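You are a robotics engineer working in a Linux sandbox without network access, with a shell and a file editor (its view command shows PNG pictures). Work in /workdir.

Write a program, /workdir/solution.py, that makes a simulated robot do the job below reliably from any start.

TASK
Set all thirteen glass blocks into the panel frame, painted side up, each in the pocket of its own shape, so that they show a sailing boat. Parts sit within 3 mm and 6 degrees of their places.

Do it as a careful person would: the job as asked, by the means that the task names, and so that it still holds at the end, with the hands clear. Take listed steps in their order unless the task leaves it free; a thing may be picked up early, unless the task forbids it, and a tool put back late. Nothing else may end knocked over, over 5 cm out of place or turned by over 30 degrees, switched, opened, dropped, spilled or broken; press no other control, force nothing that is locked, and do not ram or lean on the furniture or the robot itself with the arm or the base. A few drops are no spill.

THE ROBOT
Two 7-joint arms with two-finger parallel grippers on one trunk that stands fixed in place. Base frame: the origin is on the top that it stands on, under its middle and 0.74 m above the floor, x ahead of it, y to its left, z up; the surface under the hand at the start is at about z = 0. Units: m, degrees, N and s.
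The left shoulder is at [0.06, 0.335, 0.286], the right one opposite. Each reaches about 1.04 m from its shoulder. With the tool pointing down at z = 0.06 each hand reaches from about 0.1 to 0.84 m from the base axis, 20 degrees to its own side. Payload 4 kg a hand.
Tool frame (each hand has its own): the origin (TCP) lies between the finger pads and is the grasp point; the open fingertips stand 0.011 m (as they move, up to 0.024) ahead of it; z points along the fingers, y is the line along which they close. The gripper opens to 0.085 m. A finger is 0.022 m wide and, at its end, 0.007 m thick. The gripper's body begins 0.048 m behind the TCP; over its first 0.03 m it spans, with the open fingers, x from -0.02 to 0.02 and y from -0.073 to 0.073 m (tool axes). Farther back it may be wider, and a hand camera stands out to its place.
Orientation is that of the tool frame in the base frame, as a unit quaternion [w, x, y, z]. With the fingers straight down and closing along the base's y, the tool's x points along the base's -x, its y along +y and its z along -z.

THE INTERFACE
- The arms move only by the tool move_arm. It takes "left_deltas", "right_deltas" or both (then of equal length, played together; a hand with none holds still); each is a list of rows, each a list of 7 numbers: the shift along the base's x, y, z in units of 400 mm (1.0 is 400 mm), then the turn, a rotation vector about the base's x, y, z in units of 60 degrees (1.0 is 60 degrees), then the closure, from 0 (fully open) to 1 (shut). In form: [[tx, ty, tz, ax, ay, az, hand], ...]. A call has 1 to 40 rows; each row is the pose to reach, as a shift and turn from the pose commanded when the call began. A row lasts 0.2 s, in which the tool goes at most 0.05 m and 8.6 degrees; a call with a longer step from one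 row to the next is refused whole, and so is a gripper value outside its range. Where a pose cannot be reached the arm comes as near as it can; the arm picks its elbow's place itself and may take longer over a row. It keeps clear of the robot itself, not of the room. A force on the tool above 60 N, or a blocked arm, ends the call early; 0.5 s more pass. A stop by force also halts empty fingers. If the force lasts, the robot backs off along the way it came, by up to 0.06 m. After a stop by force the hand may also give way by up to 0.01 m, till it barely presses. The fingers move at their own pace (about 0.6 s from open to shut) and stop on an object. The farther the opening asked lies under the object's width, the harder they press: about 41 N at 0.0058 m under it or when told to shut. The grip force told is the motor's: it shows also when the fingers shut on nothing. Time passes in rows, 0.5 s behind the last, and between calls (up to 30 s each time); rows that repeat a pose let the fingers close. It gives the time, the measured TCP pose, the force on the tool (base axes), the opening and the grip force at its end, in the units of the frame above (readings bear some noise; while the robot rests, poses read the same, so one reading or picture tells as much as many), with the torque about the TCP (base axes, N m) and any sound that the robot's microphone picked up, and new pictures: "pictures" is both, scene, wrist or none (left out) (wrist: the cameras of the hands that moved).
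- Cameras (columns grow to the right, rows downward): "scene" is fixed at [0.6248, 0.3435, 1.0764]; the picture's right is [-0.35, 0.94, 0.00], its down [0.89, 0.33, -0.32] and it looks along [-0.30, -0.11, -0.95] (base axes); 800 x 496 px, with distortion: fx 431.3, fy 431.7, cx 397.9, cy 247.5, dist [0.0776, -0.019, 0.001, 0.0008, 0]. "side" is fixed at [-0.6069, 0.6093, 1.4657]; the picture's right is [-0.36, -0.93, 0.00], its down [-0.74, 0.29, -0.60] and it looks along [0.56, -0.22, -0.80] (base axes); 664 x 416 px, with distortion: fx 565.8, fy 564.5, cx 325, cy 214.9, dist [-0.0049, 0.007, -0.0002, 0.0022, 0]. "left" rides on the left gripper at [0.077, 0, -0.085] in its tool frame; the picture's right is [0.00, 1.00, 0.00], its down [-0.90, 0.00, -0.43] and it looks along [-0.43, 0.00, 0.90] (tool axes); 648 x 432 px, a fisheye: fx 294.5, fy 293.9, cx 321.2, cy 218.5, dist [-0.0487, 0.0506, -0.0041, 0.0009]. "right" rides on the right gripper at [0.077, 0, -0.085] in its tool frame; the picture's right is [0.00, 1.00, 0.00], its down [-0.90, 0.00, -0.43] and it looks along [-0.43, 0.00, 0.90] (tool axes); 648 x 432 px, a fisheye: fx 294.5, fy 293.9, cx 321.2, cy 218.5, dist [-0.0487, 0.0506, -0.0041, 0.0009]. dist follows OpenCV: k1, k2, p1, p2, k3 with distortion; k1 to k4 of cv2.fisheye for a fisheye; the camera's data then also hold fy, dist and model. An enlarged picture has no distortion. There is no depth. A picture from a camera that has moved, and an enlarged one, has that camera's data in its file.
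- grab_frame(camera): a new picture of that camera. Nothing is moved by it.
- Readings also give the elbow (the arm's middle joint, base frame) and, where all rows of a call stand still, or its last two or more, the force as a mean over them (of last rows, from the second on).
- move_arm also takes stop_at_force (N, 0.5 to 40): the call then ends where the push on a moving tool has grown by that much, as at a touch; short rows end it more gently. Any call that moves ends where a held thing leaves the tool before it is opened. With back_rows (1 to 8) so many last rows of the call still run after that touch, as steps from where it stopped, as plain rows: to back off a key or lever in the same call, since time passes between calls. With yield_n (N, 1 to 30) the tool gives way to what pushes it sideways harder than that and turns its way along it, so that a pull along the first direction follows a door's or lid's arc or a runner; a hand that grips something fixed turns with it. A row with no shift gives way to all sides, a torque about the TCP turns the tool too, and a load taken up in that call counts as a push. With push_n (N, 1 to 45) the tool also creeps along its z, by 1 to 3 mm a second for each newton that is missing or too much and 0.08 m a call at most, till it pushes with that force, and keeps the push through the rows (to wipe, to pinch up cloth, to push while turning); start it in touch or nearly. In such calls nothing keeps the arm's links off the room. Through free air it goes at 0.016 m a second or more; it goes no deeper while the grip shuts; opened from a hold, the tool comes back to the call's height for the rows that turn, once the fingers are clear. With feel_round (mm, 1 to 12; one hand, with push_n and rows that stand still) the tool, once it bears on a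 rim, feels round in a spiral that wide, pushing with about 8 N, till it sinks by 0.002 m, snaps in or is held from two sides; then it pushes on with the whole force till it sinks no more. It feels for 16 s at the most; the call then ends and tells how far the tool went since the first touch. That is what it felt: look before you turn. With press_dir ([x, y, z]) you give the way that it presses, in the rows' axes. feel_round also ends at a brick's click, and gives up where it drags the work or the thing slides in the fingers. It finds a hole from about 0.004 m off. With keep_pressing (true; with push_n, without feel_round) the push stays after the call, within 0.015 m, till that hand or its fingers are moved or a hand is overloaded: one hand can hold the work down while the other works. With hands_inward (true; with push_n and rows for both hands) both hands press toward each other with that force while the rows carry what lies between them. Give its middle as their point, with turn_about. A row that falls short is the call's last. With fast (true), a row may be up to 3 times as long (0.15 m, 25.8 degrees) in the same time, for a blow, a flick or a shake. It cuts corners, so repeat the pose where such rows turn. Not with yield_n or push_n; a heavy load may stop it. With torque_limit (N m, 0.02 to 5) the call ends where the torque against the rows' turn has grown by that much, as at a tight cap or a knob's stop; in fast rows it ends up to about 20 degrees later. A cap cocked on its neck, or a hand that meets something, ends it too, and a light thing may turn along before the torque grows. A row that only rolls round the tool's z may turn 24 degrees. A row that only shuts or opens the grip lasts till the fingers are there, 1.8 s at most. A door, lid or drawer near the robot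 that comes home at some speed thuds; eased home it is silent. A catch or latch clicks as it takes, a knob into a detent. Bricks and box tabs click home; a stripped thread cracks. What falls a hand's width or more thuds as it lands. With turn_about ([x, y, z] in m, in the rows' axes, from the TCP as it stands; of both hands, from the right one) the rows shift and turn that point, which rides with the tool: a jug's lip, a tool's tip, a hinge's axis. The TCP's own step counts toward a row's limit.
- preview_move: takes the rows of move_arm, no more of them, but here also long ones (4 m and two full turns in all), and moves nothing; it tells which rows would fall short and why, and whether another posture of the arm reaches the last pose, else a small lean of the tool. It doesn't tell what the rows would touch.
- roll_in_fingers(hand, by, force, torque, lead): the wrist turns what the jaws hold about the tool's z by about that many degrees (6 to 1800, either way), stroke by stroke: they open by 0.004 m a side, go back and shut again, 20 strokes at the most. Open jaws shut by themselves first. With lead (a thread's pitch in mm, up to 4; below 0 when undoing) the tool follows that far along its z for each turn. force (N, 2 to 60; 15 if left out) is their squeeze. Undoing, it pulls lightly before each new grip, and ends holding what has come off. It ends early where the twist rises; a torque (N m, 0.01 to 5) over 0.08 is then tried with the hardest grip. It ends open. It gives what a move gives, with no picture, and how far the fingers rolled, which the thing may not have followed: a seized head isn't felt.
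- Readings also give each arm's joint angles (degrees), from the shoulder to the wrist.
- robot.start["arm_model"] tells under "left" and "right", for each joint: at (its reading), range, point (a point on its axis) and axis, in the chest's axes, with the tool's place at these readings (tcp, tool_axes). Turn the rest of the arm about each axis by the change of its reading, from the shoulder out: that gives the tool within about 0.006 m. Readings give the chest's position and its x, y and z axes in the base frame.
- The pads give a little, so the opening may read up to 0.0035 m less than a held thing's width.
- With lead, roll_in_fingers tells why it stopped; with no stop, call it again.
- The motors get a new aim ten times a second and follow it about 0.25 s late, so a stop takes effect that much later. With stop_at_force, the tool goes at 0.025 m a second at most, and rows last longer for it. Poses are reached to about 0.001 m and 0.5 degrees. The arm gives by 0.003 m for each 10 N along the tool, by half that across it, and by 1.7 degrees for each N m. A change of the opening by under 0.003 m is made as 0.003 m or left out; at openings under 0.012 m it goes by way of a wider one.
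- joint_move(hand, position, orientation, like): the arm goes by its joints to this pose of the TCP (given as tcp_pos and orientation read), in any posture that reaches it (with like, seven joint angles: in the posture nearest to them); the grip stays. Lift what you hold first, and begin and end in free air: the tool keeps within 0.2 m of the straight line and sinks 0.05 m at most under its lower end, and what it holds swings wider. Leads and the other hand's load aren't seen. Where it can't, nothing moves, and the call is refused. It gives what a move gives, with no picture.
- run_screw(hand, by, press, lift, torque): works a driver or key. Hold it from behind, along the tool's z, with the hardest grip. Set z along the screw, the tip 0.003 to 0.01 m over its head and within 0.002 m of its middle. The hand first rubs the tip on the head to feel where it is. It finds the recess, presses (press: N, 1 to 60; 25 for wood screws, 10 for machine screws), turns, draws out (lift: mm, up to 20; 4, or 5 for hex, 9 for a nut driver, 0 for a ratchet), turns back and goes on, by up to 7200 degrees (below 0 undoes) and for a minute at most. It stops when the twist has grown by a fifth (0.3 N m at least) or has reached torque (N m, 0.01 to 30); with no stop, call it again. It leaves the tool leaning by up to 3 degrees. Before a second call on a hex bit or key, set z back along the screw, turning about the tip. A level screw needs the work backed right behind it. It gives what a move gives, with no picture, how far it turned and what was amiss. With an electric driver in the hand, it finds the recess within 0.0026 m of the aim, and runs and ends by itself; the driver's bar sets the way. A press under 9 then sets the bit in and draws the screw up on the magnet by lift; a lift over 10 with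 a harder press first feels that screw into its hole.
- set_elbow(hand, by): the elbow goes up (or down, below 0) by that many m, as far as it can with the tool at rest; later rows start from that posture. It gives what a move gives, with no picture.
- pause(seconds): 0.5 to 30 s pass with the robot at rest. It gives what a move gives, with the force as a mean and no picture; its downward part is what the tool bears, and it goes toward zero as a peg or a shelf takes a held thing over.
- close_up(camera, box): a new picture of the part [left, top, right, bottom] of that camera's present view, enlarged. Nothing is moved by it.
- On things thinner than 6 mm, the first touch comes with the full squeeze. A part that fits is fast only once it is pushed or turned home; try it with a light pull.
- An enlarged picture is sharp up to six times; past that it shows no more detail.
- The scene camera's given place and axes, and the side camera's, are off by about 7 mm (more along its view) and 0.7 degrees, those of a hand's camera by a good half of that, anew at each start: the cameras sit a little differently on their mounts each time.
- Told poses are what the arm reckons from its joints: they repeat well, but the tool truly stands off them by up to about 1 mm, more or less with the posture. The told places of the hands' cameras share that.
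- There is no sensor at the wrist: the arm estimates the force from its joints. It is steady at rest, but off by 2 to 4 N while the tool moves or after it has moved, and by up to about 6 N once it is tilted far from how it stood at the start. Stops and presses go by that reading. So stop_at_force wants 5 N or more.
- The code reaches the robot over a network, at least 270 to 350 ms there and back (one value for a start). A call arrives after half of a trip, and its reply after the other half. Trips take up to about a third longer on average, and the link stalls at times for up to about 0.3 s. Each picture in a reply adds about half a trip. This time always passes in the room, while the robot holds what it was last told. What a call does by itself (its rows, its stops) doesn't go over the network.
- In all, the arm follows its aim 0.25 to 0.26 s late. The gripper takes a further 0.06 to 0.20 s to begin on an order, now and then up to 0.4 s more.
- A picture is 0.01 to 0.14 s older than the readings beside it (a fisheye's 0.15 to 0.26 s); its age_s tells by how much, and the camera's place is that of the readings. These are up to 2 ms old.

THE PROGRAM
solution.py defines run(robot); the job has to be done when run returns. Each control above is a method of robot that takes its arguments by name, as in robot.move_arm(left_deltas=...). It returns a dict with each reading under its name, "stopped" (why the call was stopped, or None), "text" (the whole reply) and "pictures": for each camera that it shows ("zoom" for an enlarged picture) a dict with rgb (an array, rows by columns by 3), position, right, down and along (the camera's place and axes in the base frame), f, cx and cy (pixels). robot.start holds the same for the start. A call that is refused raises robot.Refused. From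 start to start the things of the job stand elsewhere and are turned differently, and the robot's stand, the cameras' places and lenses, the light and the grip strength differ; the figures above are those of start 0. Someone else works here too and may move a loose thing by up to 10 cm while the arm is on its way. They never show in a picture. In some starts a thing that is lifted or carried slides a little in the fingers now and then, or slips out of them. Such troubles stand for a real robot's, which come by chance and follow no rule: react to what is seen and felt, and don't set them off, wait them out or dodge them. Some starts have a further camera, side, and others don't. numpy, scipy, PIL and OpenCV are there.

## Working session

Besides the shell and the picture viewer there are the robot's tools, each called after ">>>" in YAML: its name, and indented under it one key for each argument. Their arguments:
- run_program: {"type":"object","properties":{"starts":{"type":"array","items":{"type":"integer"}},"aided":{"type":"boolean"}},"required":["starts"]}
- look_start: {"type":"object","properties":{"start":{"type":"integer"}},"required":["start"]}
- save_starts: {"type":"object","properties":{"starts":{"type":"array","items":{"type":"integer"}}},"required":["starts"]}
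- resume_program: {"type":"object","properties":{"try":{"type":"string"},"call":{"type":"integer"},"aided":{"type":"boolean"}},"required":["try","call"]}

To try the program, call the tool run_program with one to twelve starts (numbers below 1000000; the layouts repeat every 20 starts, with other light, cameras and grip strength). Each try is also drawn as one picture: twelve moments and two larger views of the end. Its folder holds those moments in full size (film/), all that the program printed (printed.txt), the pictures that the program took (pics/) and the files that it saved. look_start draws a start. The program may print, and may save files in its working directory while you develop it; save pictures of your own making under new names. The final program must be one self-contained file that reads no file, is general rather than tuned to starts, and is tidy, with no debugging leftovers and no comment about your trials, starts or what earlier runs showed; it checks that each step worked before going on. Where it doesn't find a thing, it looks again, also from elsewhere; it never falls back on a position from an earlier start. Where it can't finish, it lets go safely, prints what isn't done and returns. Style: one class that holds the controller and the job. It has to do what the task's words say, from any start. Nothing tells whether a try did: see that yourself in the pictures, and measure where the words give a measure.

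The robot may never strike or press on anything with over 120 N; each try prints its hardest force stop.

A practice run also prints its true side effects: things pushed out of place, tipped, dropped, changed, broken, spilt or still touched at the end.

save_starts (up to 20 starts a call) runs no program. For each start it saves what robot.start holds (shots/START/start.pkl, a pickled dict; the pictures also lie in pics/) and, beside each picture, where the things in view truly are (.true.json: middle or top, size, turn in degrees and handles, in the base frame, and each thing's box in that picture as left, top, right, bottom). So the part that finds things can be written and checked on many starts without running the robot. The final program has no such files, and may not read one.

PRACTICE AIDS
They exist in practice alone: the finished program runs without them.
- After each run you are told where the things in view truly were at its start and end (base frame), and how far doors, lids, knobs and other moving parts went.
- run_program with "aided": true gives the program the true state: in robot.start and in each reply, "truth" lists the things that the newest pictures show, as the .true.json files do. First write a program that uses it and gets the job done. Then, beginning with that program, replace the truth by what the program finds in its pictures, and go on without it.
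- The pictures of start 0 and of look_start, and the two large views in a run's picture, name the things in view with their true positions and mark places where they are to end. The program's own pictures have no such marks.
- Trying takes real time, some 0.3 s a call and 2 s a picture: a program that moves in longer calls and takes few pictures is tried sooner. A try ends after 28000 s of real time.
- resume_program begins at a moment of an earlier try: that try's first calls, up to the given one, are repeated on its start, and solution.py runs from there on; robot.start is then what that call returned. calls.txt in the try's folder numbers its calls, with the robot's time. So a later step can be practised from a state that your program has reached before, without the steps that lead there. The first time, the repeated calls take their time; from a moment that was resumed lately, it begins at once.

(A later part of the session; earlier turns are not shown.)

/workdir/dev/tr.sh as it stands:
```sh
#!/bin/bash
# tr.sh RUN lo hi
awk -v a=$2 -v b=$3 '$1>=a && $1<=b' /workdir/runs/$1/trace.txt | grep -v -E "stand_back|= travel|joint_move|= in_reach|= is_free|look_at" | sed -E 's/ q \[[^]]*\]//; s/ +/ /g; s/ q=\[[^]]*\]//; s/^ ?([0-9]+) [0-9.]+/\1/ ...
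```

```bash
cd /workdir/dev; ./tr.sh 021_start138 150 225 220
```

```text
150 move_arm right 3 [0.4399, -0.1026, 0.0355] w 0.0532 F [0.0, 1.4, -0.9] g 0.0 
151 move_arm right 3 [0.4401, -0.1024, 0.0358] w 0.0388 F [-0.2, 1.5, -0.4] g 31.9 
151 = take -> True 
152 move_arm right 23 [0.2487, 0.0583, 0.0791] w 0.0388 F [0.2, -0.4, -3.9] g 31.8 
152 insert right pale blue <-1.7 -0.0 13.4 y0.0 t180.0>
153 view 34 right zoom
153 = fit_held pale blue -> fit(<248.1 59.0 65.3 y99.0 t0.4> s=0.89 n=107 {0: 0.91, 1: 1.0, 2: 0.75, 3: 1.0}) (0.6s)
153 = fit_frame <310.0 140.7 15.0 y99.2 t0.0> -> fit(<309.4 139.7 15.1 y99.1 t0.0> s=0.69 n=61 {2: 1.0, 4: 1.0, 5: 0.0, 6: 1.0, 7: 1.0}) 
153 = fit_frame <310.0 140.7 15.0 y99.2 t0.0> -> fit(<309.6 138.4 15.1 y99.1 t0.0> s=1.00 n=88 {2: 1.0, 4: 1.0, 5: 1.0, 6: 1.0, 7: 1.0}) 
153 lower right <249.0 57.6 80.0 y-85.5 t179.6> <249.1 57.4 43.0 y-85.5 t179.6> 0.0031
154 move_arm right 3 [0.2493, 0.0574, 0.0539] w 0.0388 F [-0.5, 0.3, -1.3] g 31.5 
155 move_arm right 3 [0.2492, 0.0573, 0.0464] w 0.0388 F [0.1, 2.0, -1.8] g 31.2 
155 = lower -> True 
155 let_go right pale blue <248.5 58.0 29.1 y99.1 t0.0>
156 move_arm right 3 [0.2492, 0.0574, 0.0462] w 0.044 F [0.6, 2.1, -0.5] g 0.1 
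157 move_arm right 6 [0.2481, 0.0584, 0.1267] w 0.044 F [-0.1, 1.0, -3.3] g 0.1 
157 verify right pale blue <248.5 58.0 29.1 y99.1 t0.0> 0.0400
158 view 35 right zoom
158 paint pale blue fit(<249.0 58.1 29.6 y99.2 t0.2> s=1.00 n=120 {0: 1.0, 1: 1.0, 2: 1.0, 3: 1.0})
158 = fit_resting pale blue -> <249.0 58.1 29.6 y99.2 t0.2> 
158 = fit_frame <309.6 138.4 15.0 y99.1 t0.0> -> fit(<309.6 138.2 15.1 y99.1 t0.0> s=0.99 n=134 {2: 1.0, 3: 1.0, 4: 1.0, 5: 1.0, 6: 0.95, 7: 0.97}) 
158 = fit_frame <309.6 138.4 15.0 y99.1 t0.0> -> fit(<309.6 138.2 15.1 y99.1 t0.0> s=0.99 n=134 {2: 1.0, 3: 1.0, 4: 1.0, 5: 1.0, 6: 0.95, 7: 0.97}) 
158 note pale blue <249.0 58.1 29.6 y99.2 t0.2> SEATED (array([ 0.11, -0.49, 0.46]), array([ 0. , -0.22, 0.1 ]))
158 = verify -> True 
158 = insert -> True (0.7s)
158 = direct_plan cream -> plan(right kind=[0, 0.0, 8.0, 0.0] gcost=0.53 turn=-91 b=0 l=0 gap=0.053 cost=0.89 goal=<239.5 114.6 29.2 y99.1 t0.0>) (0.7s)
158 transfer cream plan(right kind=[0, 0.0, 8.0, 0.0] gcost=0.53 turn=-91 b=0 l=0 gap=0.053 cost=0.89 goal=<239.5 114.6 29.2 y99.1 t0.0>)
160 verify right cream <546.0 206.0 22.0 y-170.0 t0.0> 0.0300
161 view 36 right zoom
161 paint cream fit(<545.6 205.7 21.9 y-171.2 t0.2> s=1.00 n=82 {0: 1.0, 1: 1.0, 2: 1.0, 3: 1.0})
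161 = fit_resting cream -> <545.6 205.7 21.9 y-171.2 t0.2> 
161 note cream <545.6 205.7 21.9 y-171.2 t0.2> 
161 = verify -> True 
162 take right <545.6 205.7 22.0 y-171.2 t0.0> ns
163 move_arm right 4 [0.5368, 0.2045, 0.0701] w 0.0532 F [-0.7, 0.4, -0.3] g 0.0 
164 move_arm right 3 [0.5415, 0.2049, 0.0351] w 0.0532 F [0.4, -1.1, 0.0] g 0.1 
165 move_arm right 3 [0.5415, 0.205, 0.0354] w 0.0388 F [0.3, -1.1, -0.2] g 31.9 
165 = take -> True 
166 move_arm right 23 [0.2377, 0.1234, 0.0797] w 0.0388 F [-1.1, 1.0, -2.4] g 31.8 
166 insert right cream <4.8 0.0 13.2 y0.0 t172.0>
167 view 37 right zoom
167 = fit_held cream -> fit(<237.4 117.4 69.5 y98.4 t3.3> s=0.91 n=75 {0: 1.0, 1: 0.87, 2: 0.69, 3: 1.0}) 
167 = fit_frame <309.6 138.2 15.0 y99.1 t0.0> -> fit(<309.0 139.2 15.1 y99.1 t0.0> s=1.00 n=51 {2: 1.0, 4: 1.0, 6: 1.0, 7: 1.0}) 
167 = fit_frame <309.6 138.2 15.0 y99.1 t0.0> -> fit(<309.0 139.2 15.1 y99.1 t0.0> s=1.00 n=51 {2: 1.0, 4: 1.0, 6: 1.0, 7: 1.0}) 
168 move_arm right 2 [0.2398, 0.1244, 0.0843] w 0.0388 F [-1.3, -0.5, -2.0] g 31.8 
169 view 38 right zoom
169 = fit_held cream -> fit(<237.6 118.6 74.5 y98.8 t7.8> s=0.95 n=78 {0: 1.0, 1: 0.87, 2: 0.92, 3: 1.0}) (0.5s)
169 = fit_frame <309.0 139.2 15.0 y99.1 t0.0> -> fit(<309.0 139.3 15.1 y99.1 t0.0> s=1.00 n=54 {2: 1.0, 4: 1.0, 6: 1.0, 7: 1.0}) 
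169 = fit_frame <309.0 139.2 15.0 y99.1 t0.0> -> fit(<309.0 139.3 15.1 y99.1 t0.0> s=1.00 n=54 {2: 1.0, 4: 1.0, 6: 1.0, 7: 1.0}) 
169 = insert -> False (1.1s)
170 move_arm right 20 [0.5363, 0.2044, 0.0793] w 0.0388 F [-1.4, 0.0, -2.9] g 32.0 
170 set_down right cream <540.8 205.0 35.2 y-171.2 t172.0> <545.6 205.7 22.0 y-171.2 t0.0>
171 move_arm right 4 [0.5411, 0.2053, 0.0355] w 0.0388 F [-0.4, 0.5, 1.4] g 32.2 
171 let_go right cream <545.6 205.7 22.0 y-171.2 t0.0>
172 move_arm right 3 [0.541, 0.205, 0.0334] w 0.044 F [-0.9, -0.3, -1.2] g 0.0 
173 move_arm right 6 [0.5295, 0.2032, 0.1137] w 0.044 F [0.8, 0.3, 0.1] g 0.1 
173 verify right cream <545.6 205.7 22.0 y-171.2 t0.0> 0.0400
174 view 39 right zoom
174 paint cream fit(<545.4 205.5 21.5 y-171.2 t0.3> s=1.00 n=82 {0: 1.0, 1: 1.0, 2: 1.0, 3: 1.0})
174 = fit_resting cream -> <545.4 205.5 21.5 y-171.2 t0.3> 
174 note cream <545.4 205.5 21.5 y-171.2 t0.3> 
174 = verify -> True 
174 = direct_plan cream -> plan(right kind=[0, 180.0, -8.0, 0.0] gcost=0.74 turn=-90 b=0 l=0 gap=0.053 cost=1.02 goal=<238.8 115.6 29.1 y99.1 t0.0>) (0.7s)
174 transfer cream plan(right kind=[0, 180.0, -8.0, 0.0] gcost=0.74 turn=-90 b=0 l=0 gap=0.053 cost=1.02 goal=<238.8 115.6 29.1 y99.1 t0.0>)
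175 verify right cream <545.4 205.5 22.0 y-171.2 t0.0> 0.0300
176 view 40 right zoom
176 paint cream fit(<545.9 206.3 22.1 y-171.1 t0.2> s=1.00 n=82 {0: 1.0, 1: 1.0, 2: 1.0, 3: 1.0})
176 = fit_resting cream -> <545.9 206.3 22.1 y-171.1 t0.2> 
176 note cream <545.9 206.3 22.1 y-171.1 t0.2> 
176 = verify -> True 
177 take right <545.9 206.3 22.0 y-171.1 t0.0> ns
178 move_arm right 4 [0.5374, 0.2051, 0.0706] w 0.0528 F [-1.0, 0.0, -0.7] g 0.0 
179 move_arm right 3 [0.5407, 0.2056, 0.0344] w 0.0528 F [0.1, 0.0, 0.6] g 0.1 
180 move_arm right 3 [0.5407, 0.2054, 0.0348] w 0.0388 F [-0.3, 0.3, 1.2] g 32.0 
180 = take -> True 
181 move_arm right 23 [0.2382, 0.1243, 0.079] w 0.0388 F [0.8, 0.0, -1.7] g 31.7 
181 insert right cream <4.8 -0.0 13.2 y180.0 t172.0>
182 view 41 right zoom
182 = fit_held cream -> fit(<237.9 121.1 69.0 y99.6 t2.8> s=0.90 n=74 {0: 0.95, 1: 0.96, 2: 0.54, 3: 1.0}) 
182 = fit_frame <309.0 139.3 15.0 y99.1 t0.0> -> fit(<309.9 137.9 15.3 y98.8 t0.0> s=1.00 n=84 {2: 1.0, 3: 1.0, 4: 1.0, 5: 1.0, 6: 1.0, 7: 1.0}) 
182 = fit_frame <309.0 139.3 15.0 y99.1 t0.0> -> fit(<309.9 137.9 15.3 y98.8 t0.0> s=1.00 n=84 {2: 1.0, 3: 1.0, 4: 1.0, 5: 1.0, 6: 1.0, 7: 1.0}) 
183 move_arm right 2 [0.2395, 0.123, 0.0845] w 0.0388 F [0.0, 0.2, -3.1] g 32.0 
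184 view 42 right zoom
184 = fit_held cream -> fit(<238.3 120.0 74.7 y98.6 t7.6> s=0.89 n=73 {0: 0.9, 1: 0.78, 2: 0.85, 3: 1.0}) 
184 = fit_frame <309.9 137.9 15.0 y98.8 t0.0> -> fit(<309.6 138.6 15.2 y99.1 t0.0> s=1.00 n=84 {2: 1.0, 3: 1.0, 4: 1.0, 5: 1.0, 6: 1.0, 7: 1.0}) 
184 = fit_frame <309.9 137.9 15.0 y98.8 t0.0> -> fit(<309.6 138.6 15.2 y99.1 t0.0> s=1.00 n=84 {2: 1.0, 3: 1.0, 4: 1.0, 5: 1.0, 6: 1.0, 7: 1.0}) 
184 = insert -> False (1.0s)
185 move_arm right 20 [0.5375, 0.2055, 0.0786] w 0.0388 F [-0.9, 0.3, -2.2] g 31.9 
185 set_down right cream <541.2 205.6 35.2 y8.9 t172.0> <545.9 206.3 22.0 y-171.1 t0.0>
186 move_arm right 4 [0.5414, 0.2056, 0.0348] w 0.0388 F [-1.6, 0.2, 0.6] g 32.1 
186 let_go right cream <545.9 206.3 22.0 y-171.1 t0.0>
187 move_arm right 3 [0.5414, 0.2056, 0.0349] w 0.044 F [-1.4, 0.1, 1.1] g 0.1 
188 move_arm right 6 [0.53, 0.2042, 0.1144] w 0.044 F [-0.5, -0.7, -2.3] g 0.0 
188 verify right cream <545.9 206.3 22.0 y-171.1 t0.0> 0.0400
189 view 43 right zoom
189 paint cream fit(<546.4 206.3 22.0 y-171.0 t0.2> s=1.00 n=82 {0: 1.0, 1: 1.0, 2: 1.0, 3: 1.0})
189 = fit_resting cream -> <546.4 206.3 22.0 y-171.0 t0.2> 
189 note cream <546.4 206.3 22.0 y-171.0 t0.2> 
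189 = verify -> True 
189 = direct_plan cream -> plan(right kind=[0, 0.0, 16.0, 0.0] gcost=0.88 turn=-90 b=0 l=0 gap=0.051 cost=1.17 goal=<239.5 114.9 29.2 y99.1 t0.0>) (0.7s)
189 transfer cream plan(right kind=[0, 0.0, 16.0, 0.0] gcost=0.88 turn=-90 b=0 l=0 gap=0.051 cost=1.17 goal=<239.5 114.9 29.2 y99.1 t0.0>)
190 verify right cream <546.4 206.3 22.0 y-171.0 t0.0> 0.0300
191 view 44 right zoom
191 paint cream fit(<545.8 205.7 21.9 y-171.0 t0.0> s=1.00 n=82 {0: 1.0, 1: 1.0, 2: 1.0, 3: 1.0})
191 = fit_resting cream -> <545.8 205.7 21.9 y-171.0 t0.0> 
191 note cream <545.8 205.7 21.9 y-171.0 t0.0> 
191 = verify -> True 
192 take right <545.8 205.7 22.0 y-171.0 t0.0> ns
193 move_arm right 4 [0.5315, 0.2032, 0.0695] w 0.0528 F [0.0, 1.0, -1.4] g 0.1 
194 move_arm right 3 [0.5377, 0.2042, 0.0344] w 0.0528 F [-0.6, -0.2, -0.3] g 0.0 
195 move_arm right 3 [0.5378, 0.2041, 0.0354] w 0.0388 F [-1.1, 0.1, 0.0] g 31.7 
195 = take -> True 
196 move_arm right 23 [0.2371, 0.1305, 0.0786] w 0.0388 F [-0.1, 0.1, -1.5] g 31.5 
196 insert right cream <7.9 0.0 12.5 y0.0 t164.0>
197 view 45 right zoom
197 = fit_held cream -> fit(<237.6 121.5 69.2 y98.7 t3.9> s=0.93 n=76 {0: 1.0, 1: 0.91, 2: 0.69, 3: 1.0}) (0.5s)
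197 = fit_frame <309.6 138.6 15.0 y99.1 t0.0> -> fit(<309.3 139.2 15.2 y99.1 t0.0> s=1.00 n=49 {2: 1.0, 4: 1.0, 6: 1.0, 7: 1.0}) 
197 = fit_frame <309.6 138.6 15.0 y99.1 t0.0> -> fit(<309.3 139.2 15.2 y99.1 t0.0> s=1.00 n=49 {2: 1.0, 4: 1.0, 6: 1.0, 7: 1.0}) 
198 move_arm right 2 [0.2379, 0.1311, 0.0832] w 0.0388 F [-2.5, -1.0, -2.8] g 31.6 
199 view 46 right zoom
199 = fit_held cream -> fit(<236.9 122.0 73.7 y98.7 t7.1> s=0.91 n=75 {0: 0.95, 1: 1.0, 2: 0.54, 3: 1.0}) (0.6s)
199 = fit_frame <309.3 139.2 15.0 y99.1 t0.0> -> fit(<309.1 139.2 15.1 y99.1 t0.0> s=1.00 n=50 {2: 1.0, 4: 1.0, 6: 1.0, 7: 1.0}) 
199 = fit_frame <309.3 139.2 15.0 y99.1 t0.0> -> fit(<309.1 139.2 15.1 y99.1 t0.0> s=1.00 n=50 {2: 1.0, 4: 1.0, 6: 1.0, 7: 1.0}) 
199 = insert -> False (1.2s)
200 move_arm right 20 [0.5305, 0.2043, 0.0794] w 0.0388 F [-0.1, -0.9, -1.4] g 32.0 
200 set_down right cream <538.1 204.5 34.5 y-171.0 t164.0> <545.8 205.7 22.0 y-171.0 t0.0>
201 move_arm right 4 [0.5388, 0.2042, 0.0355] w 0.0388 F [-1.7, -1.3, 3.0] g 31.6 
201 let_go right cream <545.8 205.7 22.0 y-171.0 t0.0>
202 move_arm right 3 [0.5376, 0.2035, 0.0328] w 0.044 F [-0.9, 1.4, -2.7] g 0.0 
203 move_arm right 6 [0.5177, 0.2012, 0.1126] w 0.044 F [-0.1, 0.0, -2.9] g 0.0 
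203 verify right cream <545.8 205.7 22.0 y-171.0 t0.0> 0.0400
204 view 47 right zoom
204 paint cream fit(<546.4 205.0 21.8 y-171.4 t0.0> s=1.00 n=82 {0: 1.0, 1: 1.0, 2: 1.0, 3: 1.0})
204 = fit_resting cream -> <546.4 205.0 21.8 y-171.4 t0.0> 
204 note cream <546.4 205.0 21.8 y-171.4 t0.0> 
204 = verify -> True 
204 = direct_plan cream -> plan(right kind=[0, 0.0, 8.0, 0.0] gcost=1.13 turn=-90 b=0 l=0 gap=0.053 cost=1.34 goal=<238.9 115.5 29.2 y99.1 t0.0>) (0.7s)
204 transfer cream plan(right kind=[0, 0.0, 8.0, 0.0] gcost=1.13 turn=-90 b=0 l=0 gap=0.053 cost=1.34 goal=<238.9 115.5 29.2 y99.1 t0.0>)
205 verify right cream <546.4 205.0 22.0 y-171.4 t0.0> 0.0300
206 view 48 right zoom
206 paint cream fit(<546.3 205.5 21.5 y-171.4 t0.2> s=1.00 n=82 {0: 1.0, 1: 1.0, 2: 1.0, 3: 1.0})
206 = fit_resting cream -> <546.3 205.5 21.5 y-171.4 t0.2> 
206 note cream <546.3 205.5 21.5 y-171.4 t0.2> 
206 = verify -> True 
207 take right <546.3 205.5 22.0 y-171.4 t0.0> ns
208 move_arm right 4 [0.5382, 0.2041, 0.0704] w 0.0528 F [-1.0, -1.4, -2.3] g 0.0 
209 move_arm right 3 [0.5413, 0.2042, 0.0353] w 0.0528 F [0.3, -0.7, -2.0] g 0.1 
210 move_arm right 3 [0.5413, 0.2042, 0.0354] w 0.0388 F [0.2, -0.5, -2.2] g 31.4 
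210 = take -> True 
211 move_arm right 23 [0.238, 0.1241, 0.0792] w 0.0388 F [-0.5, 0.3, -3.2] g 31.9 
211 insert right cream <4.8 0.0 13.2 y0.0 t172.0>
212 view 49 right zoom
212 = fit_held cream -> fit(<238.2 116.5 69.1 y98.9 t3.6> s=0.95 n=78 {0: 1.0, 1: 0.91, 2: 0.85, 3: 1.0}) (0.5s)
212 = fit_frame <309.1 139.2 15.0 y99.1 t0.0> -> fit(<309.3 138.9 15.0 y99.1 t0.0> s=1.00 n=50 {2: 1.0, 4: 1.0, 6: 1.0, 7: 1.0}) 
212 = fit_frame <309.1 139.2 15.0 y99.1 t0.0> -> fit(<309.3 138.9 15.0 y99.1 t0.0> s=1.00 n=50 {2: 1.0, 4: 1.0, 6: 1.0, 7: 1.0}) 
212 = insert -> False (0.6s)
213 move_arm right 20 [0.5378, 0.2048, 0.0789] w 0.0388 F [-1.2, 0.2, -2.3] g 32.2 
213 set_down right cream <541.6 204.7 35.2 y-171.4 t172.0> <546.3 205.5 22.0 y-171.4 t0.0>
214 move_arm right 4 [0.5418, 0.2046, 0.0356] w 0.0388 F [0.1, -0.3, 3.1] g 32.0 
214 let_go right cream <546.3 205.5 22.0 y-171.4 t0.0>
215 move_arm right 3 [0.5414, 0.2043, 0.0345] w 0.044 F [0.1, -0.7, -1.9] g 0.1 
216 move_arm right 6 [0.5307, 0.2024, 0.1147] w 0.044 F [-0.9, -0.4, -2.2] g 0.1 
216 verify right cream <546.3 205.5 22.0 y-171.4 t0.0> 0.0400
217 view 50 right zoom
217 paint cream fit(<547.3 205.1 21.7 y-171.3 t0.1> s=1.00 n=82 {0: 1.0, 1: 1.0, 2: 1.0, 3: 1.0})
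217 = fit_resting cream -> <547.3 205.1 21.7 y-171.3 t0.1> 
217 note cream <547.3 205.1 21.7 y-171.3 t0.1> 
217 = verify -> True 
217 = direct_plan cream -> plan(right kind=[0, 0.0, 24.0, 0.0] gcost=1.23 turn=-90 b=0 l=0 gap=0.042 cost=1.48 goal=<239.2 115.2 29.0 y99.1 t0.0>) (0.6s)
217 transfer cream plan(right kind=[0, 0.0, 24.0, 0.0] gcost=1.23 turn=-90 b=0 l=0 gap=0.042 cost=1.48 goal=<239.2 115.2 29.0 y99.1 t0.0>)
218 verify right cream <547.3 205.1 22.0 y-171.3 t0.0> 0.0300
219 view 51 right zoom
219 paint cream fit(<547.4 205.0 21.4 y-171.4 t0.0> s=1.00 n=82 {0: 1.0, 1: 1.0, 2: 1.0, 3: 1.0})
219 = fit_resting cream -> <547.4 205.0 21.4 y-171.4 t0.0> 
219 note cream <547.4 205.0 21.4 y-171.4 t0.0> 
219 = verify -> True 
220 take right <547.4 205.0 22.0 y-171.4 t0.0> ns
221 move_arm right 4 [0.526, 0.2018, 0.0683] w 0.0528 F [1.0, 0.1, -1.6] g 0.1 
222 move_arm right 3 [0.5367, 0.204, 0.0339] w 0.0528 F [0.0, -1.4, -0.9] g 0.2 
223 move_arm right 3 [0.5368, 0.2038, 0.034] w 0.0388 F [-0.2, -2.1, -1.0] g 32.2 
223 = take -> True 
224 move_arm right 23 [0.2358, 0.1375, 0.0768] w 0.0388 F [-1.4, -0.5, -0.2] g 31.2 
224 insert right cream <10.8 0.0 11.4 y0.0 t156.0>
225 view 52 right zoom
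225 = fit_held cream -> fit(<237.2 126.4 64.3 y98.6 t0.6> s=0.89 n=73 {0: 1.0, 1: 0.87, 2: 0.54, 3: 1.0}) (0.5s)
225 = fit_frame <309.3 138.9 15.0 y99.1 t0.0> -> fit(<309.3 139.1 15.1 y99.1 t0.0> s=1.00 n=49 {2: 1.0, 4: 1.0, 6: 1.0, 7: 1.0}) 
225 = fit_frame <309.3 138.9 15.0 y99.1 t0.0> -> fit(<309.3 139.1 15.1 y99.1 t0.0> s=1.00 n=49 {2: 1.0, 4: 1.0, 6: 1.0, 7: 1.0}) 
225 lower right <235.7 137.8 78.7 y99.8 t156.4> <237.6 126.5 41.7 y99.8 t156.4> 0.0029
```

```bash
cd /workdir/dev; cat p7_job.py
```

```text
# ----------------------------------------------------------------------------- the job

# Rows without filled neighbours leave more room for the fingers, so every other row comes first.
ORDER = sorted(SHAPES, key=lambda name: (0, 2, 3, 1).index(SHAPES[name].row))
MOST_TRIES = 10
TOUCH_FORCE = 8
WIDE_RADIUS, CLOSE_RADIUS = 0.14, 0.05  # of the patch of table in which a block is looked for


class Glazier:
    """The controller of both arms and their cameras, and the job that they do."""

    def __init__(self, robot):
        self.robot = robot
        start = robot.start
        chest = pose(start["chest position"])
        chest[:3, :3] = Rotation.from_matrix(np.transpose(start["chest axes"])).as_matrix()
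        self.arms = [SimpleNamespace(name=name, chain=make_chain(start["arm_model"][name], chest),
                                     closure=0.0, heading=0.0) for name in ("left", "right")]
        self.read(start)
        for arm in self.arms:
            arm.mount = inverse(arm.tool) @ told_pose(start["pictures"][arm.name])
        self.cameras = {name: SimpleNamespace(lens=lens_of(picture), correction=np.eye(4), wood=None)
                        for name, picture in start["pictures"].items()}
        self.fixed_cameras = [name for name in self.cameras if name not in ("left", "right")]
        self.workers = self.arms  # those whose cameras can be trusted
        self.table = None  # the outline of the table
        self.frame = None  # the pose of the frame
        self.places = {}  # the poses of the loose blocks, as far as they are known
        self.seated = []  # the blocks that were seen in their pockets
        self.mirages = []  # names and poses of blocks that turned out not to be there
        self.setbacks = {name: [] for name in SHAPES}  # the kinds of grip that came to nothing
        self.tries = dict.fromkeys(SHAPES, 0)

    # ------------------------------------------------------------------------- moving

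    def read(self, reply):
        for arm in self.arms:
            arm.tool = pose(reply[f"{arm.name}_tcp_pos"])
            arm.tool[:3, :3] = Rotation.from_quat(np.roll(reply[f"{arm.name}_orientation"], -1)).as_matrix()
            arm.joints = np.radians(reply[f"{arm.name}_joint angles"])
            arm.opening = reply[f"{arm.name}_width"]

    def other(self, arm):
        return self.arms[arm is self.arms[0]]

    def room_for(self, arm, with_other_arm=False):
        other = self.other(arm)
        balls = [TRUNK_BALLS, [HEAD_BALL], other.chain.column]
        if with_other_arm:
            balls.append(arm_balls(other.chain, other.joints))
        return SimpleNamespace(outline=self.table, balls=np.vstack(balls))

    def play(self, arm, rows, **options):
        """Has an arm play some rows. Tells if it was neither refused nor stopped."""
        try:
            reply = self.robot.move_arm(**{f"{arm.name}_deltas": rows}, **options)
        except self.robot.Refused:
            return False
        self.read(reply)
        return not reply["stopped"]

    def move(self, arm, poses, opening=None, feeling=False):
        """Moves the tool through poses, if need be slowly and only until it touches. Tells if it arrived."""
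        if opening is not None:
            arm.closure = closure_for(opening)
        steps, options = in_steps(arm.tool, poses) + poses[-1:], {"stop_at_force": TOUCH_FORCE} if feeling else {}
        for first in range(0, len(steps), 36):
            part = steps[first:first + 36]
            if not (self.play(arm, rows_through(arm.tool, part, arm.closure), **options)
                    and is_near(arm.tool, part[-1], 0.004, 2.5)):
                return False
        return True

    def set_opening(self, arm, opening):
        arm.closure = closure_for(opening)
        self.play(arm, [[0, 0, 0, 0, 0, 0, arm.closure]] * 3)

    def rise(self, arm, by=HOVER):
        """Draws the tool back and up, slowly at first."""
        self.move(arm, [backed(arm.tool, height) for height in (0.004, RIM, by)])

    def in_reach(self, arm, poses):
        """Whether the robot itself holds that the tool can run through these poses."""
        orders = {f"{arm.name}_deltas": rows_through(arm.tool, poses, arm.closure)}
        try:
            return "fall short" not in self.robot.preview_move(**orders)["text"]
        except self.robot.Refused:
            return False

    def is_free(self, arm, poses):
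        """Whether the arm stays clear of the room and of the other arm on its way through tool poses."""
        postures, able = follow(arm.chain, arm.joints[None], np.array([in_steps(arm.tool, poses)]))
        return able[0] and clearance(arm.chain, postures, self.room_for(arm, True), opening=arm.opening).min() > 0.003

    def swing(self, arm, way):
        """Leads an arm by its joints along a way, in pieces short enough that it cannot stray."""
        for start, end in zip(way, way[1:]):
            for joints in np.linspace(start, end, 2 + int(effort(start, end) / 0.9))[1:]:
                tool = forward(arm.chain, joints)[2]
                try:
                    self.read(self.robot.joint_move(
                        hand=arm.name, position=tool[:3, 3].tolist(), like=np.degrees(joints).tolist(),
                        orientation=np.roll(Rotation.from_matrix(tool[:3, :3]).as_quat(), 1).tolist()))
                except self.robot.Refused:
                    return False
                if np.ptp(ball_centres(arm.chain, np.array([joints, arm.joints])), axis=0).max() > 0.04:
                    return False
        return True

    def stand_back(self, arm, balls):
        """Folds an arm away if it stands close to the space that some balls fill."""
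        if ball_gap(ball_centres(arm.chain, arm.joints), BALL_RADII, balls) > EASY_GAP:
            return True
        rests = np.array([(heading, *fold, np.clip(arm.joints[6], -2.5, 2.5))
                          for heading in np.radians(np.arange(-150, 151, 15)) for fold in FOLDS])
        gap = ball_gap(ball_centres(arm.chain, rests), BALL_RADII, balls)
        cost = (tightness(np.minimum(gap, clearance(arm.chain, rests, self.room_for(arm), TRAVEL_FLOOR)))
                + 0.3 * effort(rests, arm.joints) - 4 * np.minimum(gap, 0.25))
        for best in np.argsort(cost)[:min(4, np.isfinite(cost).sum())]:
            way = find_way(arm.chain, arm.joints, rests[best], self.room_for(arm, with_other_arm=True))
            if way is not None and self.swing(arm, way):
                return True
        return False

    def travel(self, arm, goal, onward=()):
        """Brings an empty hand's arm into a posture, with room for the postures that are to follow."""
        way = find_way(arm.chain, arm.joints, goal, self.room_for(arm))
        if way is None:
            return False
        swept = arm_balls(arm.chain, np.vstack([between(way, 14), *onward]))
        return self.stand_back(self.other(arm), swept) and self.swing(arm, way)

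    def look_at(self, arms, point, distance, unlike=()):
        """Points one arm's camera at a point, if it can from another side than some headings. Returns that arm."""
        stands = np.array(list(itertools.product(np.radians(np.arange(0, 360, 30)), (0, 0.25, -0.35), (1, 1.4))))
        heading, pitch, farther = stands.T
        cost = np.abs(pitch) + 2 * farther + sum(2 * np.maximum(np.cos(heading - each) - 0.1, 0) for each in unlike)
        options = []
        for arm in arms:
            tools = np.array([pose(turn=(0, 0, yaw)) @ pose(turn=(0, tilt, 0)) @ POINTING_DOWN
                              for yaw, tilt, _ in stands])
            cameras = tools @ arm.mount
            tools[:, :3, 3] = point - cameras[:, :3, 3] - distance * farther[:, None] * cameras[:, :3, 2]
            index, joints = solve_postures(arm.chain, tools, SWIVELS[:3])
            gap = clearance(arm.chain, joints, self.room_for(arm), TRAVEL_FLOOR)
            total = cost[index] + posture_cost(joints, arm.joints) + tightness(gap - 0.01)
            options += [(total[i], arm, joints[i], heading[index[i]])
                        for i in np.argsort(total)[:4] if np.isfinite(total[i])]
        for _, arm, joints, chosen in sorted(options, key=lambda option: option[0]):
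            if self.travel(arm, joints):
                if arm.closure > 0:
                    self.set_opening(arm, FULL_OPENING)
                arm.heading = chosen
                return arm
        return None

    # ------------------------------------------------------------------------- seeing

    def view_of(self, name, picture, wide=True):
        """A camera's picture as a view in which the robot itself is left out."""
        camera = self.cameras[name]
        view = make_view(picture, camera.correction)
        for arm in self.arms:
            if arm.name == name:
                for body in hand_bodies(arm.opening):
                    hide(view, apply(arm.tool, body))
            elif wide:
                hide_balls(view, arm_balls(arm.chain, arm.joints))
        if wide:
            hide_balls(view, np.vstack([TRUNK_BALLS, *(arm.chain.column for arm in self.arms)]))
        wood = wood_tone(view) if wide or camera.wood is None else None
        view.wood = camera.wood = camera.wood if wood is None else wood
        return view

    def wide_views(self, names):
        views = [self.view_of(name, self.robot.grab_frame(camera=name)["pictures"][name]) for name in names]
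        return [view for view in views if view.wood is not None]

    def zoom(self, arm, points):
        """An enlarged view of some points through a hand's camera."""
        camera = self.cameras[arm.name]
        pixels = to_pixels(camera.lens, apply(inverse(arm.tool @ arm.mount @ camera.correction), points))
        low = np.clip(pixels.min(0), (70, 0), camera.lens.size - (180, 110))
        high = np.clip(pixels.max(0), low + 110, camera.lens.size - (70, 0))
        reply = self.robot.close_up(camera=arm.name, box=np.r_[low, high].astype(int).tolist())
        return self.view_of(arm.name, reply["pictures"]["zoom"], wide=False)

    def table_points(self, spacing, margin):
        """A grid of points on the table that an arm can reach."""
        axes = [np.arange(low, high, spacing) for low, high in zip(self.table.min(0) + margin, self.table.max(0))]
        points = np.array(list(itertools.product(*axes)))
        reach = np.min([np.linalg.norm(points - arm.chain.shoulder[:2], axis=1) for arm in self.arms], 0)
        return points[(depth_inside(self.table, points) > margin - 0.001) & (reach < 0.85)]

    def sweep(self, near):
        """Yields wide views: first of the fixed cameras, then from over ever farther parts of the table."""
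        yield self.wide_views(self.fixed_cameras)
        for point in sorted(self.table_points(0.24, 0.1), key=lambda point: np.linalg.norm(point - near[:2])):
            arm = self.look_at(self.workers, np.r_[point, 0], 0.33)
            if arm is not None:
                yield self.wide_views([arm.name, "scene"])

    def find_frame(self, views):
        """Finds the frame anywhere on the table in wide views."""
        middle, radius = (self.table.min(0) + self.table.max(0)) / 2, np.ptp(self.table, axis=0) / 2 - 0.16
        for view in sorted(views, key=lambda view: view.pose[2, 3]):
            fit = spot_frame(view, middle, radius, np.radians(np.arange(0, 360, 4)), self.seated)
            if is_firm(fit) and fit.count > 300 - 20 * len(self.seated):
                self.frame = levelled(fit.pose, FRAME_TOP)
                return True
        return False

    def track_frame(self, view):
        """Measures the frame anew in a close view. Tells if it is still about where it was."""
        start, spread = levelled(self.frame, FRAME_TOP), (0.003, 0.003, 0.0003, 0.0015, 0.0015, 0.02)
        near, far = (fit_frame(view, start, spread, reach, self.seated) for reach in (0.002, 0.005))
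        fit = far if far.count > 1.1 * near.count and min(far.groups.values()) > 0.2 else near
        if is_firm(fit):
            self.frame = fit.pose
        return is_firm(fit)

    def calibrate(self, arm):
        """Finds how a hand's camera sits on its mount, from three views of the frame that agree. Tells if it did."""
        sights, headings = [], []
        for aim in ring(np.zeros(3), 0.045)[[0, 4, 8, 2, 6, 10, 1, 5, 9]]:
            if self.look_at([arm], apply(self.frame, aim), 0.26, headings[-2:]) is None:
                continue
            headings.append(arm.heading)
            view = self.zoom(arm, apply(self.frame, at_height(inset(FRAME_OUTLINE, -0.025), 0)))
            fit = fit_frame_widely(view, self.frame)
            if not (is_firm(fit) and fit.support > 0.65):
                self.find_frame(self.wide_views([arm.name]))
                continue
            self.frame, sight = levelled(fit.pose, FRAME_TOP), (view.told, inverse(view.pose) @ fit.pose)
            for pair in itertools.combinations(reversed(sights), 2):
                correction, frame, miss = solve_mount([sight, *pair], self.frame)
                if miss < 4:
                    self.cameras[arm.name].correction, self.frame = correction, frame
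                    return True
            sights.append(sight)
        return False

    def get_bearings(self):
        """Finds the table, the frame and the blocks, and corrects the cameras on the frame."""
        views = {name: self.view_of(name, picture) for name, picture in self.robot.start["pictures"].items()}
        views = {name: view for name, view in views.items() if view.wood is not None}
        robot = np.vstack([np.vstack([arm.chain.column, arm_balls(arm.chain, arm.joints)]) for arm in self.arms])
        self.table = table_outline(views.values(), robot)
        if not (self.find_frame(views.values()) or any(map(self.find_frame, self.sweep(self.table.mean(0))))):
            return False
        self.workers = [arm for arm in self.arms if self.calibrate(arm)]
        if not self.workers:
            return False
        for name, view in views.items():
            camera = self.cameras[name]
            if name in self.fixed_cameras:
                fit = spot_frame(view, self.frame[:3, 3], 0.03, yaw_of(self.frame) + np.radians([-2, 0, 2]))
                if is_firm(fit) and is_near(fit.pose, self.frame, 0.035, 3):
                    camera.correction = inverse(view.told) @ self.frame @ inverse(fit.pose) @ view.pose
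            view.pose = view.told @ camera.correction
        self.table = table_outline(views.values(), robot)
        self.survey(views.values())
        return True

    def survey(self, views):
        """Notes rough places for the blocks that are missing, from wide views."""
        names = [name for name in SHAPES if name not in self.seated and name not in self.places]
        sightings = []
        for view in map(copy_of, views):
            hide(view, apply(self.frame, prism(FRAME_OUTLINE, -FRAME_TOP, 0.014 if self.seated else 0)), margin=1)
< truncated lines 273-389 >
...ody * part, 0.005, 0)[0] for part in (1, 0.5)])
        return headroom(self.seats(name)[0], at_height(points, -0.01), self.bodies(name), 0.001) < 0

    def usable_grips(self, name, source, kinds, suits):
        """The best grip of each kind that leaves room for the hand at the source and suits what is to follow."""
        around = [body for body in self.bodies(name) if depth_inside(body[0], source[:2, 3]) > -0.15]
        usable = []
        for kind in kinds:
            for grip in sorted(kind, key=lambda grip: grip.cost):
                if has_room(source, grip, grip.spare, around, 0.003) and suits(grip):
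                    grip.cost += 0.6 * self.setbacks[name].count(grip.kind) ** 2
                    usable.append(grip)
                    break
        return usable

    def cheapest(self, source, grips, ways):
        return cheapest_of(best_carry(arm, self.room_for(arm), source, grips, ways)
                           for arm in self.workers if grips and ways)

    def carriers(self, name, place, grips):
        """For each arm that can lift a block at a place with one of the grips, its plan to do so."""
        plans = [best_carry(arm, self.room_for(arm), place, grips, ways_to(SHAPES[name], place, [place]))
                 for arm in self.workers if grips]
        return list(filter(None, plans))

    def seating_grips(self, name, source, pitches):
        """The grips with which the fingers have room both at a source and at the block's seat."""
        shape, seats, bodies = SHAPES[name], self.seats(name), self.bodies(name)
        grips = self.usable_grips(name, source, grips_of(shape, upright_holds(shape, [0]), pitches),
                                  lambda grip: fall_for(shape, seats[0] @ grip.pose, bodies) <= DEEPEST_FALL)
        gaps = np.zeros(len(grips))
        for arm in self.workers if grips else ():
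            index, joints = solve_postures(arm.chain, [seat @ grip.pose for grip in grips for seat in seats], SWIVELS)
            gap = clearance(arm.chain, joints, self.room_for(arm), opening=shape.width)
            np.maximum.at(gaps, index // len(seats), gap)
        for grip, gap in zip(grips, gaps):
            grip.cost += 0.5 * tightness(gap)
        return [grip for grip in grips if np.isfinite(grip.cost)]

    def direct_plan(self, name, source):
        """A plan to carry a block from a source to its pocket: with the hand upright if that is easy."""
        for pitches, winding in (((0,), False), (PITCHES, True)):
            ways = ways_to(SHAPES[name], source, self.seats(name), winding)
            plan = self.cheapest(source, self.seating_grips(name, source, pitches), ways)
            if plan and plan.gap > 0.03 and plan.grip.cost < 0.5:
                break
        return plan

    def free_points(self, name, source, carriers):
        """Yields places on the table with room for a block; first those that suit each of some groups of arms."""
        points = self.table_points(0.03, 0.13)
        free = np.linalg.norm(points, axis=1) > 0.2
        for polygon, _ in self.bodies(name):
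            free &= depth_inside(polygon, points) < -SHAPES[name].radius - 0.025
        cost = sum(weight * np.linalg.norm(points - place[:2, 3], axis=1)
                   for weight, place in ((0.2, source), (0.1, self.seats(name)[0])))
        for plans in carriers:
            cost += np.min([8 * (np.linalg.norm(points - plan.arm.chain.shoulder[:2], axis=1) - 0.48) ** 2
                            + 0.1 * plan.cost for plan in plans], 0)
        while free.any():
            point = points[free][cost[free].argmin()]
            free &= np.linalg.norm(points - point, axis=1) > 0.08
            yield point

    def relay_plan(self, name, source, rest, cost):
        """A plan to leave a block at a free place in a resting pose; if flat, so that it can go on to its pocket."""
        shape, seat, bodies, pitches = SHAPES[name], self.seats(name)[0], self.bodies(name), range(-50, 51, 10)
        kinds = [] if is_level(source) else grips_of(shape, tumbled_holds(shape, source), pitches)
        if is_level(rest) and tilt_of(source) < STEEPEST_LEAN:
            kinds += grips_of(shape, upright_holds(shape, (0, -25, 25, -50, 50, 90)), pitches, (0, -10, 10, -20, 20))
        grips = self.usable_grips(name, source, kinds, lambda grip: has_room(rest, grip, RELEASE_GAP, [], 0))
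        takers = self.carriers(name, source, grips)
        setters = takers and self.carriers(name, seat, self.seating_grips(name, raised(seat, HOVER), PITCHES))
        if not (takers and (setters or self.is_blocked(name))):
            return None
        plans = []
        for point in itertools.islice(self.free_points(name, source, [takers, setters or takers]), 8):
            goals = [flat_pose(*point, 0, yaw_of(source @ inverse(rest)) + turn) @ rest
                     for turn in np.radians(np.arange(0, 360, 45))]
            ways = []
            for way in sorted(ways_to(shape, source, goals), key=lambda way: way.cost)[:8]:
                way.relay, way.cost = True, way.cost + cost
                if not is_level(rest):
                    if all(has_room(way.goal, grip, RELEASE_GAP, bodies, 0.015) for grip in grips):
                        ways.append(way)
                elif onward := self.direct_plan(name, way.goal):
                    way.cost += onward.cost
                    ways.append(way)
                elif not setters:
                    ways.append(way)
            plans += filter(None, [self.cheapest(source, grips, ways)])
            if len(plans) == 3 or any(plan.gap > 0.02 for plan in plans):
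                break
        return cheapest_of(plans)

    def plan_for(self, name):
        """The best next move of a block: into its pocket, flat on to the table, or part of the way to lying flat."""
        source, blocked = self.places[name], self.is_blocked(name)
        if blocked and not self.on_frame(name, source):
            return None
        plans = [None if blocked else self.direct_plan(name, source)]
        for tilt, cost in zip(REST_TILTS, REST_COSTS):
            if tilt > max(1, tilt_of(source) - 0.4):
                cost += 2 * self.tries[name]  # merely shifting a tumbled block is less and less worth while
            if tilt < tilt_of(source) + 0.4 and not any(plan and plan.cost < cost + 1.5 for plan in plans):
                plans += [self.relay_plan(name, source, rest, cost) for rest in rests_of(SHAPES[name], tilt)]
        return cheapest_of(plans)

    # ------------------------------------------------------------------------- handling

    def holds(self, arm):
        return arm.opening > SQUEEZED + 0.004

    def take(self, arm, source, grip):
        """Lowers the hand round a block and grips it. If that fails, the hand lets go and comes up again."""
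        above, tool = arm.tool, source @ grip.pose
        if (self.move(arm, [backed(tool, HOVER), backed(tool, 0.035)], opening=grip.width + grip.spare)
                and self.move(arm, [backed(tool, RIM), tool], feeling=True)):
            self.set_opening(arm, SQUEEZED)
            if self.holds(arm) and arm.opening < grip.width + 0.002:
                return True
            self.set_opening(arm, grip.width + grip.spare)
        self.rise(arm, above[2, 3] - arm.tool[2, 3])
        return False

    def let_go(self, arm, name, place):
        """Opens the fingers a little, lifts the hand and looks where the block has come to rest."""
        self.set_opening(arm, arm.opening + RELEASE_GAP)
        self.rise(arm)
        self.verify(arm, name, place, 0.04)

    def set_down(self, arm, name, tool, place):
        """Lowers the held block towards a tool pose until it rests, and lets go. It should then lie at a place."""
        self.move(arm, [backed(tool, height) for height in (RIM, -0.001)], feeling=True)
        self.let_go(arm, name, place)

    def insert(self, arm, name, grip):
        """Measures the held block and the frame in one picture, and lowers the block into its pocket.

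        Where the block shows badly and not as expected, the hand leans for another picture.
        """
        shape, misses, expected = SHAPES[name], 0, [inverse(grip)]
        for lean in ((0.12, 0, 0), (-0.12, 0, 0), (0, 0.12, 0), (0, -0.12, 0)) * 2:
            held, sure = arm.tool @ inverse(grip), False
            view = self.zoom(arm, np.vstack([apply(held, prism(inset(shape.body, -0.012), 0, 0)),
                                             ring(self.seats(name)[0][:3, 3] - (0, 0, 0.014), shape.radius + 0.03)]))
            if fit := fit_held(view, shape, held):
                sure = is_whole(fit, 0.7) or any(is_near(arm.tool @ each, fit.pose, 0.003, 3) for each in expected)
                expected.append(inverse(arm.tool) @ fit.pose)
            if sure:
                held, grip = fit.pose, inverse(fit.pose) @ arm.tool
            hide(view, apply(held, prism(inset(shape.body, -0.001), -BLOCK_HEIGHT, 0)))
            tracked = self.track_frame(view)
            if not (tracked or self.find_frame(self.wide_views([arm.name, *self.fixed_cameras]))):
                return False
            seat = max(self.seats(name), key=lambda seat: seat[:3, 0] @ held[:3, 0])
            waiting = backed(seat @ grip, CARRY_HEIGHT - SEATED_TOP) @ inverse(grip)
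            if not (sure and tracked):
                waiting = waiting @ pose((0, 0, 0.005), lean)
            elif is_near(held, waiting, 0.012, 10):
                fall = fall_for(shape, seat @ grip, self.bodies(name))
                if fall > DEEPEST_FALL + 0.001 or misses == 3:
                    return False
                if self.lower(arm, waiting @ grip, seat @ grip, fall) and self.holds(arm):
                    self.let_go(arm, name, seat)
                    return True
                misses += 1
                self.move(arm, [raised(arm.tool, 0.004), backed(seat @ grip, RIM + 0.002), waiting @ grip])
            if not (self.holds(arm) and self.is_free(arm, [waiting @ grip]) and self.move(arm, [waiting @ grip])):
                return False
        return False

    def lower(self, arm, waiting, seated, fall):
        """Lowers a block into its pocket, feeling round if it bears on the rim. Tells if it may be let go."""
        rim, deep_enough = backed(seated, RIM), seated[2, 3] + max(fall + 0.0015, DEEPEST_FALL)
        if self.move(arm, [waiting, rim], feeling=True):
            self.move(arm, [rim, backed(seated, fall)], feeling=True)
            if self.holds(arm) and arm.tool[2, 3] > deep_enough:
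                self.play(arm, [[0, 0, 0, 0, 0, 0, arm.closure]] * 2,
                          push_n=TOUCH_FORCE, press_dir=[0, 0, -1], feel_round=4)
        return arm.tool[2, 3] < deep_enough

    def transfer(self, name, plan):
        """Carries out a plan, as far as what is seen and felt agrees with it."""
        arm, grip = plan.arm, plan.grip.pose
        self.setbacks[name].append(plan.grip.kind)
        if not (self.travel(arm, plan.postures[1], plan.postures) and self.verify(arm, name, plan.source, 0.03)):
            return
        source = self.places.get(name)
        if source is None or not is_near(source, plan.source, 0.012, 10):
            self.setbacks[name].pop()
            return
        tools = list(stations(source, plan.way, grip))
        if not self.in_reach(arm, tools):
            return
        if not self.take(arm, source, plan.grip):
            self.verify(arm, name, source, 0.08)
            return
        del self.places[name]
        path = [raised(tools[0], 0.004), *tools[2:-3]]
        if self.move(arm, path) and self.holds(arm):
            if plan.way.relay:
                self.setbacks[name].clear()
                goal = plan.way.goal
                self.set_down(arm, name, goal @ grip, levelled(goal, BLOCK_HEIGHT) if tilt_of(goal) < 1 else goal)
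                return
            if self.insert(arm, name, grip):
                return
        if self.holds(arm):
            reached = min(range(2, len(path)), key=lambda i: np.linalg.norm(path[i] - arm.tool))
            self.move(arm, path[reached:1:-1])
        if self.holds(arm):
            self.set_down(arm, name, source @ grip, source)
        else:
            place = levelled(arm.tool @ inverse(grip), BLOCK_HEIGHT)
            print(f"The {name} block slipped out of the fingers.")
            self.rise(arm, 0.05)
            self.look_for(name, place)

    # ------------------------------------------------------------------------- the job

    def next_step(self, names):
        """Moves the first block for which there is a plan, or else searches for one. One that got lost comes first."""
        lost = [name for name in names if name not in self.places and 0 < self.tries[name] < 4]
        for name in lost or names:
            if name in self.places and (plan := self.plan_for(name)):
                self.tries[name] += 1
                self.transfer(name, plan)
                return
        name = min(lost or names, key=lambda name: (name in self.places, self.tries[name]))
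        found = self.look_for(name, self.places[name]) if name in self.places else self.search(name)
        self.tries[name] += 2 if found else 4

    def check_panel(self):
        """Looks over the seated blocks once more. Tells if all of them still sit in their pockets."""
        doubtful = list(self.seated)
        arm = self.look_at(self.workers, self.frame[:3, 3], 0.24)
        if arm is not None and not self.track_frame(self.zoom(arm, ring(self.frame[:3, 3], 0.15))):
            self.find_frame(self.wide_views([arm.name, *self.fixed_cameras]))
        for corner in FRAME_OUTLINE if arm is not None else ():
            view = self.zoom(arm, apply(self.frame, at_height(0.4 * corner + 0.65 * FRAME_OUTLINE, 0.014)))
            for name in list(doubtful):
                place = fit_resting(view, SHAPES[name], self.seats(name)[0])
                if place is not None and self.sits(name, place):
                    doubtful.remove(name)
        for name in doubtful:
            self.seated.remove(name)
            self.look_for(name, self.seats(name)[0])
        return all(name in self.seated for name in doubtful)

    def work(self):
        if not self.get_bearings():
            print("Not done: the frame could not be found and measured, so no block is set.")
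            return
        for _ in range(3):
            while names := [name for name in ORDER if name not in self.seated and self.tries[name] < MOST_TRIES]:
                self.next_step(names)
            if self.check_panel():
                break
        for arm in self.arms:
            self.stand_back(arm, np.array([[*self.frame[:3, 3], 0.25]]))
        missing = [name for name in ORDER if name not in self.seated]
        print(f"Not done: these blocks are not in their pockets: {', '.join(missing)}." if missing
              else "All thirteen blocks sit in their pockets.")


def run(robot):
    Glazier(robot).work()
```

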